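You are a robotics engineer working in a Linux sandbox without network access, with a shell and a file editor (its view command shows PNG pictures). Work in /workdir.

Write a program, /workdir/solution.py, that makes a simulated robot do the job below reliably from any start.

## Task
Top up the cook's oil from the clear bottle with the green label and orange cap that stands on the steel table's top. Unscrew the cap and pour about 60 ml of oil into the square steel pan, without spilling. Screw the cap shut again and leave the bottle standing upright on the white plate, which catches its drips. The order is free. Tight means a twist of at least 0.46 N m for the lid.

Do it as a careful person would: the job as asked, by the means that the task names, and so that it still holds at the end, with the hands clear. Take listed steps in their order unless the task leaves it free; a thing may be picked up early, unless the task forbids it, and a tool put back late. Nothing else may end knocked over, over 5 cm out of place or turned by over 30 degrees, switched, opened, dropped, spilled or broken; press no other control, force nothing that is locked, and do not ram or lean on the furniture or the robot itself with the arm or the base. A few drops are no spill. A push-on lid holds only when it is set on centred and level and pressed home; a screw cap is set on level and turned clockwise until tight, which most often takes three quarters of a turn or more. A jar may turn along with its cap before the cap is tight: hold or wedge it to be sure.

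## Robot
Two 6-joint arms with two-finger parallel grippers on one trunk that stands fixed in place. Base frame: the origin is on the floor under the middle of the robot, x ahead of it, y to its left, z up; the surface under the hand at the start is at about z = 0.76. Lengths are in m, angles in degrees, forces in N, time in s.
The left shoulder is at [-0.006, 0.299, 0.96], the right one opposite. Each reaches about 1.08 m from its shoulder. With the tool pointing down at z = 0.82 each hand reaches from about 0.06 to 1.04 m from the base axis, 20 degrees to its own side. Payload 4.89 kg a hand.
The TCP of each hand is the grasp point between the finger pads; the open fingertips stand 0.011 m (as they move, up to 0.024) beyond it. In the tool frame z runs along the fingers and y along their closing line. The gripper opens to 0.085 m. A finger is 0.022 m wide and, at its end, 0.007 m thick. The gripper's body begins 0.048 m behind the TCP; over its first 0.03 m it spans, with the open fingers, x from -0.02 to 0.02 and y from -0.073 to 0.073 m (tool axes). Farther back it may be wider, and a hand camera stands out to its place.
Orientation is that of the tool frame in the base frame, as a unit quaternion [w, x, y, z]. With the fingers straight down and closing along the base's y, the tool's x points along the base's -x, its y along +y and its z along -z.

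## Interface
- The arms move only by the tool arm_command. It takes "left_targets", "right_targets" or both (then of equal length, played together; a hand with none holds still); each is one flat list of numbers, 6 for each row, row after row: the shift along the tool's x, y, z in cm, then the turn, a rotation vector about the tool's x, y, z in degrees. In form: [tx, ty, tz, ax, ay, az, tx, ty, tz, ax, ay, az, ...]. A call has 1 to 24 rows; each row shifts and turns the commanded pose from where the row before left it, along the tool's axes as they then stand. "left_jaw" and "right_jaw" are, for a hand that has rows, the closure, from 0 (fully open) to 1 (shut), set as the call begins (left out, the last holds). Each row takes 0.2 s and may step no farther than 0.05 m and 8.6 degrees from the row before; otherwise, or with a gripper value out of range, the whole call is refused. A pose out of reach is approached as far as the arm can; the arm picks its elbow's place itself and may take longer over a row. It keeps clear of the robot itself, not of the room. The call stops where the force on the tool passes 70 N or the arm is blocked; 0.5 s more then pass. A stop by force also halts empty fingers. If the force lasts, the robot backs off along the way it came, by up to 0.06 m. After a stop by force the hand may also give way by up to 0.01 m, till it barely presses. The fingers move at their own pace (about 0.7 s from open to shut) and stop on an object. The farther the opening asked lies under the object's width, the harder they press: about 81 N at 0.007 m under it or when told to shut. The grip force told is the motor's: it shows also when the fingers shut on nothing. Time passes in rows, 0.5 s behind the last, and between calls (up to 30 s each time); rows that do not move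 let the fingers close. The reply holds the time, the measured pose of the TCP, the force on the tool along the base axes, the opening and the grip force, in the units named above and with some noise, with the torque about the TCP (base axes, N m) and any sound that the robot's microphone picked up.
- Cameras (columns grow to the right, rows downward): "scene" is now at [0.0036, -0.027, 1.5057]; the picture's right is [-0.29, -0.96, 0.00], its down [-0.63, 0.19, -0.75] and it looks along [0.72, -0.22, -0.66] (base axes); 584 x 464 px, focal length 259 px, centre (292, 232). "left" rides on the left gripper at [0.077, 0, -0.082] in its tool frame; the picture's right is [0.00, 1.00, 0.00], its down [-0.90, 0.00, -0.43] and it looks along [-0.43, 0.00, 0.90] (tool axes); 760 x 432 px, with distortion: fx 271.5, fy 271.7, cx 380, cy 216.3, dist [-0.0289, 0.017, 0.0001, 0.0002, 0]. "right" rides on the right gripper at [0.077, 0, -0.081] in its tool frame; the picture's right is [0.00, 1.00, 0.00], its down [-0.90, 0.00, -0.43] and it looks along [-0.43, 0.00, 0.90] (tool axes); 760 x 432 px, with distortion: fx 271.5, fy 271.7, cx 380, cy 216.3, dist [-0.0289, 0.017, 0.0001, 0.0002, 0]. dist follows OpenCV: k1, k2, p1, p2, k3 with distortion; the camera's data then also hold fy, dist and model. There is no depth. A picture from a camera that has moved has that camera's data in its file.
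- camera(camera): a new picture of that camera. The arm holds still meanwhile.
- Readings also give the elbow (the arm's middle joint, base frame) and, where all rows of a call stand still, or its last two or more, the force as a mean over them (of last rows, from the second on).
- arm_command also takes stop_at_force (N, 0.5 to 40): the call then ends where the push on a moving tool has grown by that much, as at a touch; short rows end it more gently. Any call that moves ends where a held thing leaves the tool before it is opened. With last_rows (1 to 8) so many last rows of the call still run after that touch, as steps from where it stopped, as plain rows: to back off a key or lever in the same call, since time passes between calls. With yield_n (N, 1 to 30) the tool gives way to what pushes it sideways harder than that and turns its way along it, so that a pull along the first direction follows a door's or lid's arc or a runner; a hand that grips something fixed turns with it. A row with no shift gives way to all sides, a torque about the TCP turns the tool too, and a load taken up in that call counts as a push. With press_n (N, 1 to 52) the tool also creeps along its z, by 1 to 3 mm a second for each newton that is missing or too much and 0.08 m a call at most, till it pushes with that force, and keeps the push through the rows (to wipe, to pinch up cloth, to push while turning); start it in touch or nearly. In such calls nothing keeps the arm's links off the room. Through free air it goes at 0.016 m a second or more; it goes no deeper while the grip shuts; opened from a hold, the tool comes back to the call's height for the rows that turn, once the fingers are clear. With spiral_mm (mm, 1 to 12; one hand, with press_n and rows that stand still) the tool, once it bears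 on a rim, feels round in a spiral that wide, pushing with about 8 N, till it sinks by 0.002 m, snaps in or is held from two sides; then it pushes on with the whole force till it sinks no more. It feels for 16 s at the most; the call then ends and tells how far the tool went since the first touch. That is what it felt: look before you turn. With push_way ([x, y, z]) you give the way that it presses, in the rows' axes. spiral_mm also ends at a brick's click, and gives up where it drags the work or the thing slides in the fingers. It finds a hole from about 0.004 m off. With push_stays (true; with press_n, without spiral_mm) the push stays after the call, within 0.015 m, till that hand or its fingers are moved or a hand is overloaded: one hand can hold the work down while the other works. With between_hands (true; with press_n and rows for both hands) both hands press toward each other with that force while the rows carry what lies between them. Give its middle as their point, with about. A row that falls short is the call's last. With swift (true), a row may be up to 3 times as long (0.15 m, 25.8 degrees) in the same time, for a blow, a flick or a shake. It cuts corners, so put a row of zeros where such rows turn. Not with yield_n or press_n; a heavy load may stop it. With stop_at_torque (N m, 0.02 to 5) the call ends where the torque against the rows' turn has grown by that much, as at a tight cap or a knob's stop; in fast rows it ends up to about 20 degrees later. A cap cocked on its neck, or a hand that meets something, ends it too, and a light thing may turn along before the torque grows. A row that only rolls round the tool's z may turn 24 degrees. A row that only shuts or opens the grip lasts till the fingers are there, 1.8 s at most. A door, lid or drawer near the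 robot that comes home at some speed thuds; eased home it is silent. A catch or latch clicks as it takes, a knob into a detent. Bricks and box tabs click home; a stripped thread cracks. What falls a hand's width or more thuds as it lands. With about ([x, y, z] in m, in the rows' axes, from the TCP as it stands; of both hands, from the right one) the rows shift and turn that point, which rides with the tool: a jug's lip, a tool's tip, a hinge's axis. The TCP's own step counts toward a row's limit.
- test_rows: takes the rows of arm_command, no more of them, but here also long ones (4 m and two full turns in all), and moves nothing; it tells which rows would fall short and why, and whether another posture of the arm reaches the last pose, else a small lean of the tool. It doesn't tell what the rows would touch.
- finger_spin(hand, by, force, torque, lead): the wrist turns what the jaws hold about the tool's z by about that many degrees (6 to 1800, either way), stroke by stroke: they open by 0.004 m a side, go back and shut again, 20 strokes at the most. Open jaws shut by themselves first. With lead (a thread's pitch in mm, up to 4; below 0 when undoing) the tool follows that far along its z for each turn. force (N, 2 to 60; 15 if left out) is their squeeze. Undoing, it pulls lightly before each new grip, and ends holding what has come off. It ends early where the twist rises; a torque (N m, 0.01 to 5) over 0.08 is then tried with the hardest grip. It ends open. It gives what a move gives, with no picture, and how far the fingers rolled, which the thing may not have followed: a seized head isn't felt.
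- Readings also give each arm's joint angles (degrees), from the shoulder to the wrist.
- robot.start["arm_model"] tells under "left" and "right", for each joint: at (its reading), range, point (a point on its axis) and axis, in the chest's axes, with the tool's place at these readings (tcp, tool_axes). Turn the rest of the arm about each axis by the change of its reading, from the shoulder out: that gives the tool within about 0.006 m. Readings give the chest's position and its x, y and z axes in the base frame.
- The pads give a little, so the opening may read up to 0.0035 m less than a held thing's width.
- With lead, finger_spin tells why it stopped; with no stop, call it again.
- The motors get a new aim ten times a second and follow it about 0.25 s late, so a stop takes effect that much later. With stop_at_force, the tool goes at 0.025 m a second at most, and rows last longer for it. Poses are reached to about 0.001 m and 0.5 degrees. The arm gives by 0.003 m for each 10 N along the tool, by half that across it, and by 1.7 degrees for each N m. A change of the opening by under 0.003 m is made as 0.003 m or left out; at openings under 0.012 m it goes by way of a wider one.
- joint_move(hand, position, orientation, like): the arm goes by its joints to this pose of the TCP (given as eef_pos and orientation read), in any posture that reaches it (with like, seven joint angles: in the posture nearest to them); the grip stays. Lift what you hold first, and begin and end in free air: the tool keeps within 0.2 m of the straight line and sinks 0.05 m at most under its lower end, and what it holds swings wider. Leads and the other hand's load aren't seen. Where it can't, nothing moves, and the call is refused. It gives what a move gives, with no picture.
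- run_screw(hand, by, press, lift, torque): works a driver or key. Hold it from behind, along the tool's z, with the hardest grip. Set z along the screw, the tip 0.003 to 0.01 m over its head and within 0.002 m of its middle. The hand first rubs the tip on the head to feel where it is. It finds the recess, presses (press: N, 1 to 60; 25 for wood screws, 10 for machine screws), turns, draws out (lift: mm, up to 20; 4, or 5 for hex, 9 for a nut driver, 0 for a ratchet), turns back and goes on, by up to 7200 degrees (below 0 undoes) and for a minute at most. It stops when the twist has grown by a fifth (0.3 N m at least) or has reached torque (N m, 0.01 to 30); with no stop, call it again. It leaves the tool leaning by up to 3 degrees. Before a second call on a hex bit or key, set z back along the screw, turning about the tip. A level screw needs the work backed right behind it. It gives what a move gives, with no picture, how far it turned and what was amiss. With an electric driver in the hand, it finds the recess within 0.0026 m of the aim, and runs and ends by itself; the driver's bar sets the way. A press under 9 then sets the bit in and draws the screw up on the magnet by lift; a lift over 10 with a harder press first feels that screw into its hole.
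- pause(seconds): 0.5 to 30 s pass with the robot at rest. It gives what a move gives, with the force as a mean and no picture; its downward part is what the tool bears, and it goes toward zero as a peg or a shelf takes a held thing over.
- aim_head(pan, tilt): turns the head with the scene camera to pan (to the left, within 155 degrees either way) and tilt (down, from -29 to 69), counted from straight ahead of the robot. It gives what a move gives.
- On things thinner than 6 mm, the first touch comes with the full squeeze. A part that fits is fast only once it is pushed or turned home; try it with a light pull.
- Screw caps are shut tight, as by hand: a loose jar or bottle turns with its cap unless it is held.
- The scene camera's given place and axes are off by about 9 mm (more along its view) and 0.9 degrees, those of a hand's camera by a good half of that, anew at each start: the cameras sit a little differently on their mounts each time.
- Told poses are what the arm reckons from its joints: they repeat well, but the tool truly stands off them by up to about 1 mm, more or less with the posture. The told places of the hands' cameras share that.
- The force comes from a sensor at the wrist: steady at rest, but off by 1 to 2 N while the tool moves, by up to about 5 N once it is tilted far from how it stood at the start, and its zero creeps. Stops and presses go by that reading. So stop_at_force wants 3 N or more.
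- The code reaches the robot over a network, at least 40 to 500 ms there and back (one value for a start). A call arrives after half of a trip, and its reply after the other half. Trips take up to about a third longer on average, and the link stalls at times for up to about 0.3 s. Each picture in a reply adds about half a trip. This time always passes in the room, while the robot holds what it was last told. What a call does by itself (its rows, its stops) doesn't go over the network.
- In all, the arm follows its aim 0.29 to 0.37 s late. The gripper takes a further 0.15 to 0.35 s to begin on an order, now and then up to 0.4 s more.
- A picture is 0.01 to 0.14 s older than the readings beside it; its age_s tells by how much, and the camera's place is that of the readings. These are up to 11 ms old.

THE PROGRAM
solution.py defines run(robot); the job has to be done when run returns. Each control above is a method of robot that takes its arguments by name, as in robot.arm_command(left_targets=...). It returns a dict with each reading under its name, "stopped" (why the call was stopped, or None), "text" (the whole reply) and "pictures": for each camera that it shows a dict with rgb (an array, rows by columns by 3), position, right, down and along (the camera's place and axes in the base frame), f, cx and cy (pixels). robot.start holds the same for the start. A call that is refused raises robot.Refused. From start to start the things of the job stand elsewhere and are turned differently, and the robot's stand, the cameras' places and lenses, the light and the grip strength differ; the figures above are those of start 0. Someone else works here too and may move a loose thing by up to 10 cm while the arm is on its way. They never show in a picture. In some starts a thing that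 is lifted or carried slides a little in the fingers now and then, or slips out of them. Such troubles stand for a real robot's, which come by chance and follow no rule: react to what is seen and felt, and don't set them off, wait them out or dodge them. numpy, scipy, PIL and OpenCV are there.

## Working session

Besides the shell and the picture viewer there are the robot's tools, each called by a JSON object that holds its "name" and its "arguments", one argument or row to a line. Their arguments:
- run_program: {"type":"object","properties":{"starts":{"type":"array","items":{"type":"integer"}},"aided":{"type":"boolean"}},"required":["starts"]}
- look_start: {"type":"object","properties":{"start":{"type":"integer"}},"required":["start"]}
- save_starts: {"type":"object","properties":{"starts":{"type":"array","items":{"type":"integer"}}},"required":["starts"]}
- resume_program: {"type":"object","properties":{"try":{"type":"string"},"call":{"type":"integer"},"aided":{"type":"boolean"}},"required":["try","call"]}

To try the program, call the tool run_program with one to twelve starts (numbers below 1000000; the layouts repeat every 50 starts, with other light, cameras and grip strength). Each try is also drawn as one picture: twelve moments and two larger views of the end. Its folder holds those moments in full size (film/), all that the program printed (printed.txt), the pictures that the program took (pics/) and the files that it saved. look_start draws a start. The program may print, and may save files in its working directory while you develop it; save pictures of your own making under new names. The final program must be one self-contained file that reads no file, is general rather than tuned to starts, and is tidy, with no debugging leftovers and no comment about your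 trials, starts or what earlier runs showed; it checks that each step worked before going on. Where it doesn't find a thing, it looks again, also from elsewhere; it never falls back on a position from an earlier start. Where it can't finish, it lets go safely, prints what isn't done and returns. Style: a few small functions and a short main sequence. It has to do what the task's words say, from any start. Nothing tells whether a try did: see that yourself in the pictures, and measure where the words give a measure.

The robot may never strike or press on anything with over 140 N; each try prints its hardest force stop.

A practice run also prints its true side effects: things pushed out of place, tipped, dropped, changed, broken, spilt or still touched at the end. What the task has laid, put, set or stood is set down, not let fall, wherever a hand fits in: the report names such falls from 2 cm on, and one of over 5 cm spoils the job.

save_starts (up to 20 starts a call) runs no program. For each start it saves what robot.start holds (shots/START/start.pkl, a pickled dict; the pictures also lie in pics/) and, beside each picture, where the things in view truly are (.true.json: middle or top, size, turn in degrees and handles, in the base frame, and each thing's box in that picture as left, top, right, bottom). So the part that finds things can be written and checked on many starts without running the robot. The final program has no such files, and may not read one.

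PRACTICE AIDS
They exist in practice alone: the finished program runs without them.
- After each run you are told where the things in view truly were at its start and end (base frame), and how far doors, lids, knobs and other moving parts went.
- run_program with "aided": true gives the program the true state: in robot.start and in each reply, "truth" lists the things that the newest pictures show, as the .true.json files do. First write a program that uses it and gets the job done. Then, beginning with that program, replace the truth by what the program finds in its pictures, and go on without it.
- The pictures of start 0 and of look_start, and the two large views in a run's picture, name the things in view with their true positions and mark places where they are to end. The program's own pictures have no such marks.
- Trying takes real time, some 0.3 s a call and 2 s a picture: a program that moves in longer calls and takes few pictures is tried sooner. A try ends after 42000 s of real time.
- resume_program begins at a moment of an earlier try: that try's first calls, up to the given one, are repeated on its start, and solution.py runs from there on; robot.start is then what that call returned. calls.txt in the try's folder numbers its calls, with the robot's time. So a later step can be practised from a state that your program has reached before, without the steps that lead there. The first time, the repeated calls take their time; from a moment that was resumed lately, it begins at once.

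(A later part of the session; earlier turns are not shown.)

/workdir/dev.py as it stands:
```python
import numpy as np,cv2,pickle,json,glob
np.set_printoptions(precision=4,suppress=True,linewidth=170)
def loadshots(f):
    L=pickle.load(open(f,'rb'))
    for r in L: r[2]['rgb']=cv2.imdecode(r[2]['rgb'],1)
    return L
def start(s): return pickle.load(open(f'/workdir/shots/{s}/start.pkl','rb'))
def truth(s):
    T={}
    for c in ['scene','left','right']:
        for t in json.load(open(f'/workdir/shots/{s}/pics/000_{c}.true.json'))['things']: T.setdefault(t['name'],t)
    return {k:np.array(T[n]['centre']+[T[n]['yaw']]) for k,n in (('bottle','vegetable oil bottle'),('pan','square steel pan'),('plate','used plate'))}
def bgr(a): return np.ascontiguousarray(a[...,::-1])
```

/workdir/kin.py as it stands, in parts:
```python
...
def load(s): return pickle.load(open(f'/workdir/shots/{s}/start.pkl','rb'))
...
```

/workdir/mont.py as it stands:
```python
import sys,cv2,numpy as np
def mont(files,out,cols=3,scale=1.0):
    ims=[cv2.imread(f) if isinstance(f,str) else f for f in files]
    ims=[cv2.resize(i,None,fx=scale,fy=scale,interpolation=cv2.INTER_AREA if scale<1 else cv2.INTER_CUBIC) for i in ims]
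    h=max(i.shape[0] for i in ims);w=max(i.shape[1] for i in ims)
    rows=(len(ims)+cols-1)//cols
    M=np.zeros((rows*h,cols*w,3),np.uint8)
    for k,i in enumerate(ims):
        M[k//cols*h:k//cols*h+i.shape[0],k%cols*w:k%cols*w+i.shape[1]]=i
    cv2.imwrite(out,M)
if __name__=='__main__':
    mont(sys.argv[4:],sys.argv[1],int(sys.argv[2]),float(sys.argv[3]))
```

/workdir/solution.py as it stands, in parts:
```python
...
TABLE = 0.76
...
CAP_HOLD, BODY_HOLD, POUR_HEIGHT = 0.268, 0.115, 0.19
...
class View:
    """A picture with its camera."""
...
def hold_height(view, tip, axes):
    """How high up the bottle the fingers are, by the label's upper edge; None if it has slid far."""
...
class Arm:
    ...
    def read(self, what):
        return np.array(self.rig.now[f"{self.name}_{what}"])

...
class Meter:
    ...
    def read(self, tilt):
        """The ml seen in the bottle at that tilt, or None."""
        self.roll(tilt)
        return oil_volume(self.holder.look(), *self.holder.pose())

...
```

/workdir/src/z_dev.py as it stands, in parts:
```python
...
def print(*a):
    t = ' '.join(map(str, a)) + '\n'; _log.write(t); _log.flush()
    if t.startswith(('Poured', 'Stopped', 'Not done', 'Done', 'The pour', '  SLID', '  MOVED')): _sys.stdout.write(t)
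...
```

```bash
cd /workdir && cmp solution.py runs/029_start40/solution.py && echo same && python3 - <<'E'
import cv2, numpy as np, glob
tiles=[];mid=[]
for s in range(40,50):
    fs=sorted(glob.glob(f'runs/029_start{s}/film/*.png'))
    im=cv2.imread(fs[-1]); h,w=im.shape[:2]
    c=im[int(h*.45):int(h*.85),int(w*.25):int(w*.78)]
    c=cv2.resize(c,(480,288),interpolation=cv2.INTER_CUBIC)
    cv2.putText(c,str(s),(5,25),0,0.9,(0,255,255),2); tiles.append(c)
print(im.shape)
tiles+= [np.zeros_like(tiles[0])]*2
cv2.imwrite('ends_029.png',np.vstack([np.hstack(tiles[i:i+3]) for i in range(0,12,3)]))
E
for s in 40 41 42 43 44 45 46 47 48 49; do echo "== $s: $(grep -c finger_spin runs/029_start$s/calls.txt) spins, $(grep -c joint_move runs/029_start$s/calls.txt) joint moves, $(ls runs/029_start$s/pics | grep -c scene.png) scene pics"; done; ls runs/029_start40/pics | head -150 | tr '\n' ' '; cat k24.py
```

```text
same
(400, 640, 3)
== 40: 2 spins, 2 joint moves, 2 scene pics
== 41: 2 spins, 2 joint moves, 2 scene pics
== 42: 2 spins, 2 joint moves, 2 scene pics
== 43: 2 spins, 2 joint moves, 2 scene pics
== 44: 2 spins, 2 joint moves, 2 scene pics
== 45: 2 spins, 2 joint moves, 2 scene pics
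== 46: 2 spins, 2 joint moves, 2 scene pics
== 47: 2 spins, 2 joint moves, 2 scene pics
== 48: 2 spins, 2 joint moves, 2 scene pics
== 49: 2 spins, 2 joint moves, 2 scene pics
000_left.json 000_left.png 000_right.json 000_right.png 000_scene.json 000_scene.png 002_left.json 002_left.png 004_left.json 004_left.png 007_left.json 007_left.png 009_right.json 009_right.png 012_right.json 012_right.png 014_right.json 014_right.png 017_left.json 017_left.png 019_right.json 019_right.png 022_left.json 022_left.png 024_right.json 024_right.png 027_left.json 027_left.png 029_right.json 029_right.png 033_right.json 033_right.png 036_right.json 036_right.png 055_scene.json 055_scene.png 056_left.json 056_left.png 057_right.json 057_right.png 059_left.json 059_left.png 062_right.json 062_right.png 064_left.json 064_left.png 066_right.json 066_right.png 069_left.json 069_left.png 071_right.json 071_right.png 081_left.json 081_left.png 083_left.json 083_left.png 089_right.json 089_right.png 093_right.json 093_right.png 102_left.json 102_left.png 105_left.json 105_left.png 107_right.json 107_right.png 108_left.json 108_left.png 113_right.json 113_right.png 114_left.json 114_left.png 119_right.json 119_right.png 120_left.json 120_left.png 122_right.json 122_right.png 124_right.json 124_right.png 126_right.json 126_right.png 128_right.json 128_right.png 131_right.json 131_right.png 133_right.json 133_right.png 135_right.json 135_right.png 137_right.json 137_right.png 139_right.json 139_right.png 141_right.json 141_right.png 144_right.json 144_right.png 146_right.json 146_right.png 148_right.json 148_right.png 149_left.json 149_left.png 152_right.json 152_right.png 155_right.json 155_right.png 157_right.json 157_right.png 159_right.json 159_right.png 161_right.json 161_right.png 163_right.json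 163_right.png 165_right.json 165_right.png 167_right.json 167_right.png 169_left.json 169_left.png 172_right.json 172_right.png 174_right.json 174_right.png 176_right.json 176_right.png 178_right.json 178_right.png 181_right.json 181_right.png 183_right.json 183_right.png 185_right.json 185_right.png 187_right.json 187_right.png 188_left.json 188_left.png 191_right.json 191_right.png 193_right.json 193_right.png 196_right.json 196_right.png 198_right.json 198_right.png 200_right.json 200_right.png from dev import *
from mont import mont
exec(open('final.py').read())
def pic(run,name):
    d=json.load(open(f'runs/{run}/pics/{name}.json')); d['rgb']=bgr(cv2.imread(f'runs/{run}/pics/{name}.png')); return View(d)
if __name__=='__main__':
    P=np.array([0.77,-0.235]); ims=[]
    for n in (250,269,271,285,305,306,320,355,390):
        v=pic('026_start38',f'{n}_right'); s,seen=plate_score(v); s=s*seen
        d=np.hypot(MAP_X-P[0],MAP_Y-P[1])
        print(n,v.position,find(plate_score,[v],P,0.0),'true %.2f'%s[d<0.012].max(),'other %.2f'%s[(d>0.03)&(d<0.15)].max(),cap_near(v,P))
        ims.append(bgr(v.rgb))
    mont(ims,'v/m.png',3,0.7)
```

View /workdir/ends_029.png

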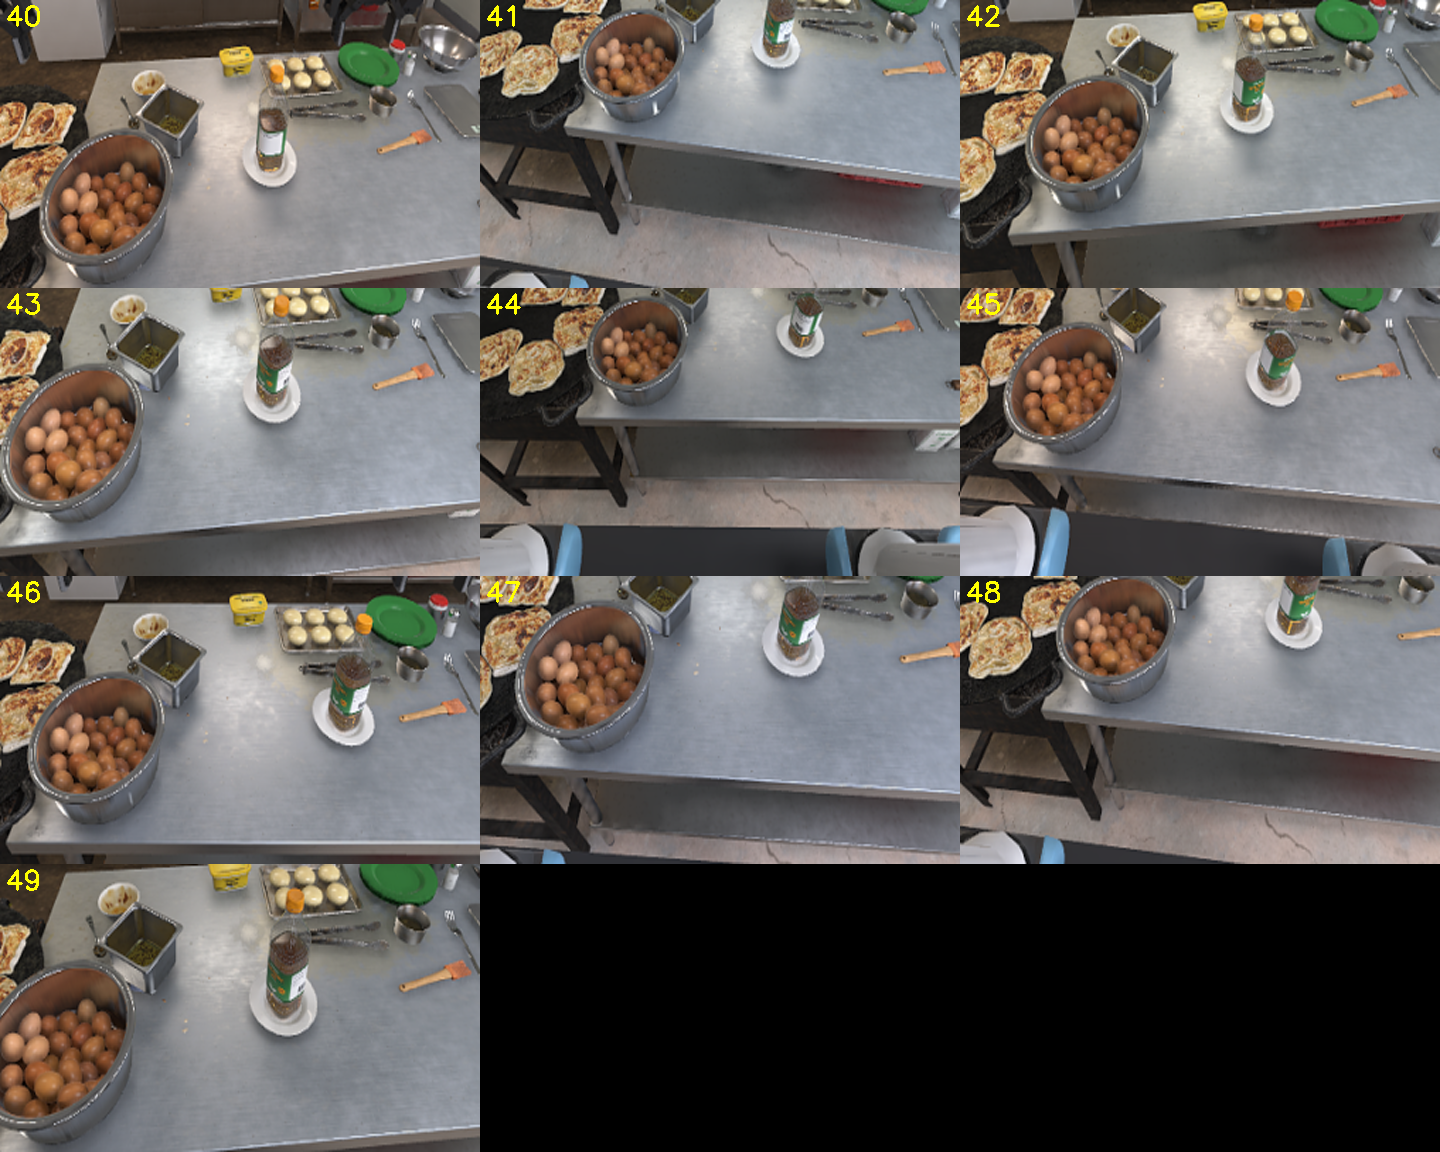

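```bash
cd /workdir && cat > k29.py <<'E'
import json, glob, cv2, numpy as np
exec(open('solution.py').read())
def pic(f):
    d=json.load(open(f)); d['rgb']=cv2.imread(f[:-5]+'.png')[...,::-1]; return d
rows=[]
for s in (43,45,47,49):
    fs=sorted(glob.glob(f'runs/029_start{s}/film/*.png'))
    pair=[]
    for f in (fs[0],fs[-1]):
        im=cv2.imread(f); c=cv2.resize(im[150:330,190:430],None,fx=2.5,fy=2.5,interpolation=cv2.INTER_CUBIC)
        cv2.putText(c,f'{s} '+f.split('_')[-1][:-4],(5,25),0,0.9,(0,255,255),2); pair.append(c)
    rows.append(np.hstack(pair))
cv2.imwrite('specks_029.png',cv2.resize(np.vstack(rows),None,fx=0.8,fy=0.8,interpolation=cv2.INTER_AREA))
print(json.load(open('runs/029_start40/pics/122_right.json')))
for s in range(40,50):
    out=[]
    for f in sorted(glob.glob(f'runs/029_start{s}/pics/*_right.json')):
        v=View(pic(f))
        # tool axes from the camera's nominal mount
        E=np.array([[0,1,0],[-0.903,0,-0.43],[-0.43,0,0.903]])
        axes=v.axes.T@E
        tip=v.position-axes@np.array([0.077,0,-0.081])
        if abs(axes[2,2])<0.1 and tip[2]>TABLE+BODY_HOLD+0.02 and tip[2]<TABLE+0.22:
            h=hold_height(v,tip,axes)
            out.append((int(f.split('/')[-1][:3]),round(np.degrees(np.arccos(np.clip(axes[2,0],-1,1)))),None if h is None else round(1000*h,1)))
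    hs=[h for _,_,h in out if h is not None]
    print(s,len(out),'none',sum(h is None for _,_,h in out),'first',out[:4],'last',out[-1],'range',min(hs),max(hs),'upright views',sum(t<5 for _,t,_ in out))
E
python3 k29.py
```

```text
{'position': [0.767, -0.0492, 0.9729], 'right': [0.1495, -0.2678, 0.9519], 'down': [0.0563, -0.9588, -0.2786], 'along': [0.9871, 0.0953, -0.1282], 'f': 271.5, 'cx': 380.0, 'cy': 216.3, 'fy': 271.7, 'dist': [-0.0289, 0.017, 0.0001, 0.0002, 0], 'model': 'radial', 'age_s': 0.039}
40 40 none 0 first [(107, 0, np.float64(109.4)), (113, 0, np.float64(109.4)), (119, 72, np.float64(109.6)), (122, 72, np.float64(109.6))] last (206, 80, np.float64(109.8)) range 109.4 109.8 upright views 2
41 39 none 0 first [(106, 0, np.float64(101.0)), (112, 0, np.float64(101.0)), (118, 72, np.float64(101.2)), (121, 72, np.float64(101.2))] last (203, 78, np.float64(101.2)) range 101.0 101.4 upright views 2
42 56 none 0 first [(101, 0, np.float64(108.4)), (107, 0, np.float64(108.6)), (112, 72, np.float64(112.8)), (116, 72, np.float64(112.8))] last (236, 79, np.float64(112.8)) range 108.4 112.8 upright views 2
43 49 none 2 first [(104, 0, None), (119, 0, None), (136, 0, np.float64(109.2)), (141, 0, np.float64(112.8))] last (250, 78, np.float64(119.8)) range 109.2 119.8 upright views 4
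44 48 none 0 first [(104, 0, np.float64(121.6)), (110, 0, np.float64(121.6)), (116, 72, np.float64(121.8)), (119, 72, np.float64(121.8))] last (223, 81, np.float64(121.8)) range 121.6 121.8 upright views 2
45 49 none 0 first [(105, 0, np.float64(105.8)), (111, 0, np.float64(105.8)), (116, 72, np.float64(106.0)), (120, 72, np.float64(106.0))] last (225, 81, np.float64(106.0)) range 105.8 106.0 upright views 2
46 47 none 0 first [(102, 0, np.float64(120.6)), (108, 0, np.float64(120.4)), (114, 72, np.float64(120.6)), (117, 72, np.float64(120.6))] last (217, 78, np.float64(120.6)) range 120.4 120.6 upright views 2
47 48 none 0 first [(102, 0, np.float64(110.2)), (108, 0, np.float64(110.2)), (114, 72, np.float64(110.4)), (117, 72, np.float64(110.4))] last (220, 79, np.float64(110.4)) range 110.2 110.4 upright views 2
48 47 none 0 first [(102, 0, np.float64(109.8)), (108, 0, np.float64(114.0)), (114, 72, np.float64(114.0)), (117, 72, np.float64(114.0))] last (217, 77, np.float64(114.0)) range 109.8 114.2 upright views 2
49 47 none 0 first [(102, 0, np.float64(117.8)), (108, 0, np.float64(117.8)), (114, 72, np.float64(118.0)), (117, 72, np.float64(118.0))] last (217, 78, np.float64(118.0)) range 117.8 118.0 upright views 2
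```

View /workdir/specks_029.png

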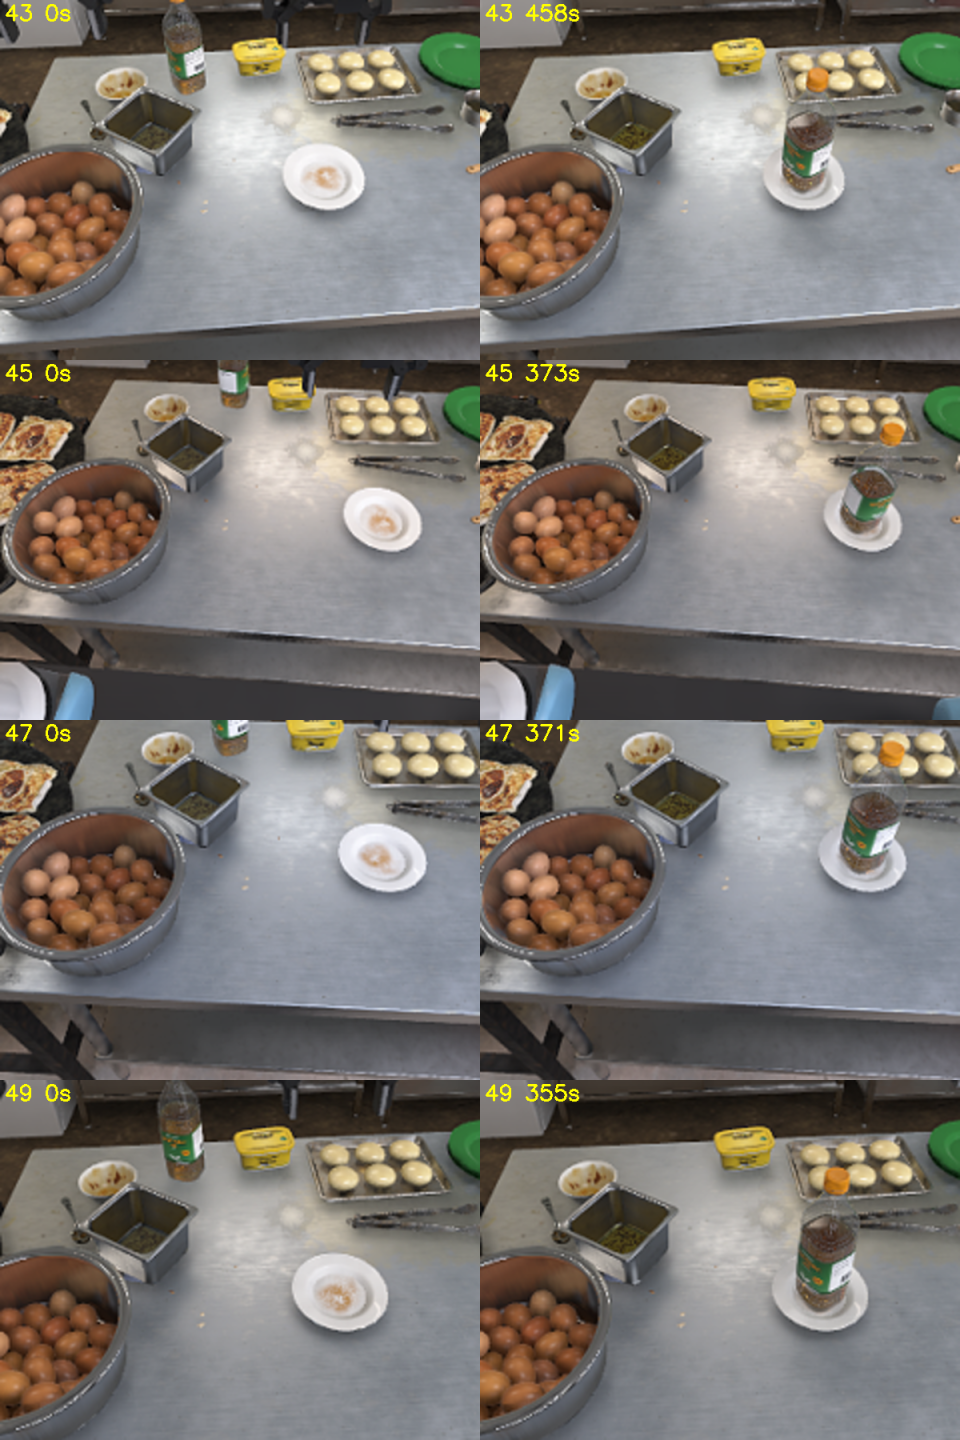

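```bash
cd /workdir && python3 - <<'E'
import cv2, numpy as np
t=[]
for n in (104,119,136,141,250):
    im=cv2.imread(f'runs/029_start43/pics/{n}_right.png')[:, 130:630].copy(); cv2.putText(im,str(n),(5,25),0,0.9,(0,255,255),2); t.append(im)
t.append(np.zeros_like(t[0]))
cv2.imwrite('slip_029_43.png',np.vstack([np.hstack(t[:3]),np.hstack(t[3:])]))
E
cmp solution.py runs/029_start49/solution.py && echo "solution.py is the tested one"
```

```text
solution.py is the tested one
```

View /workdir/slip_029_43.png

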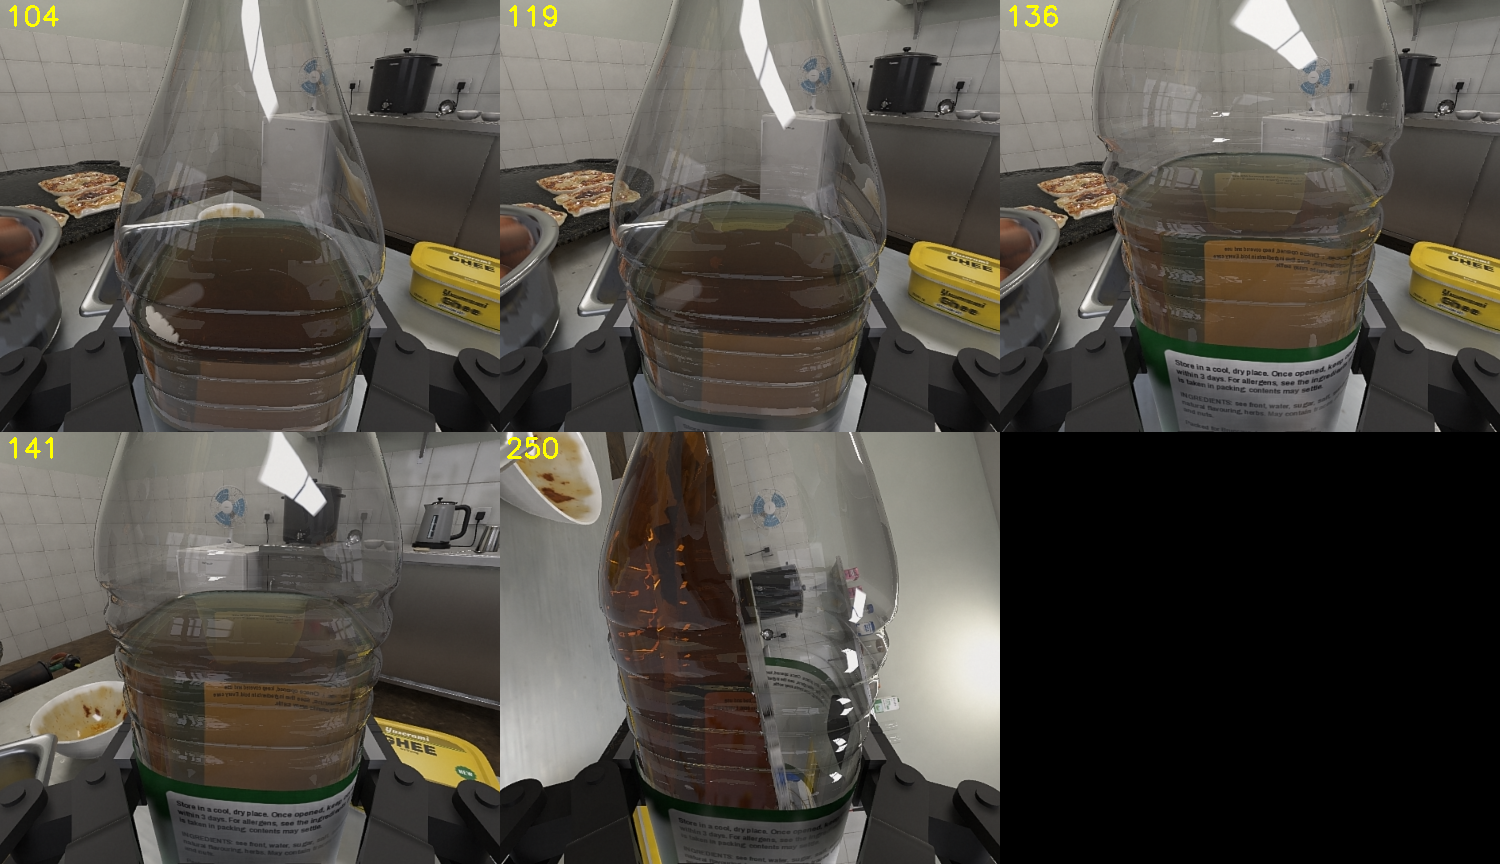

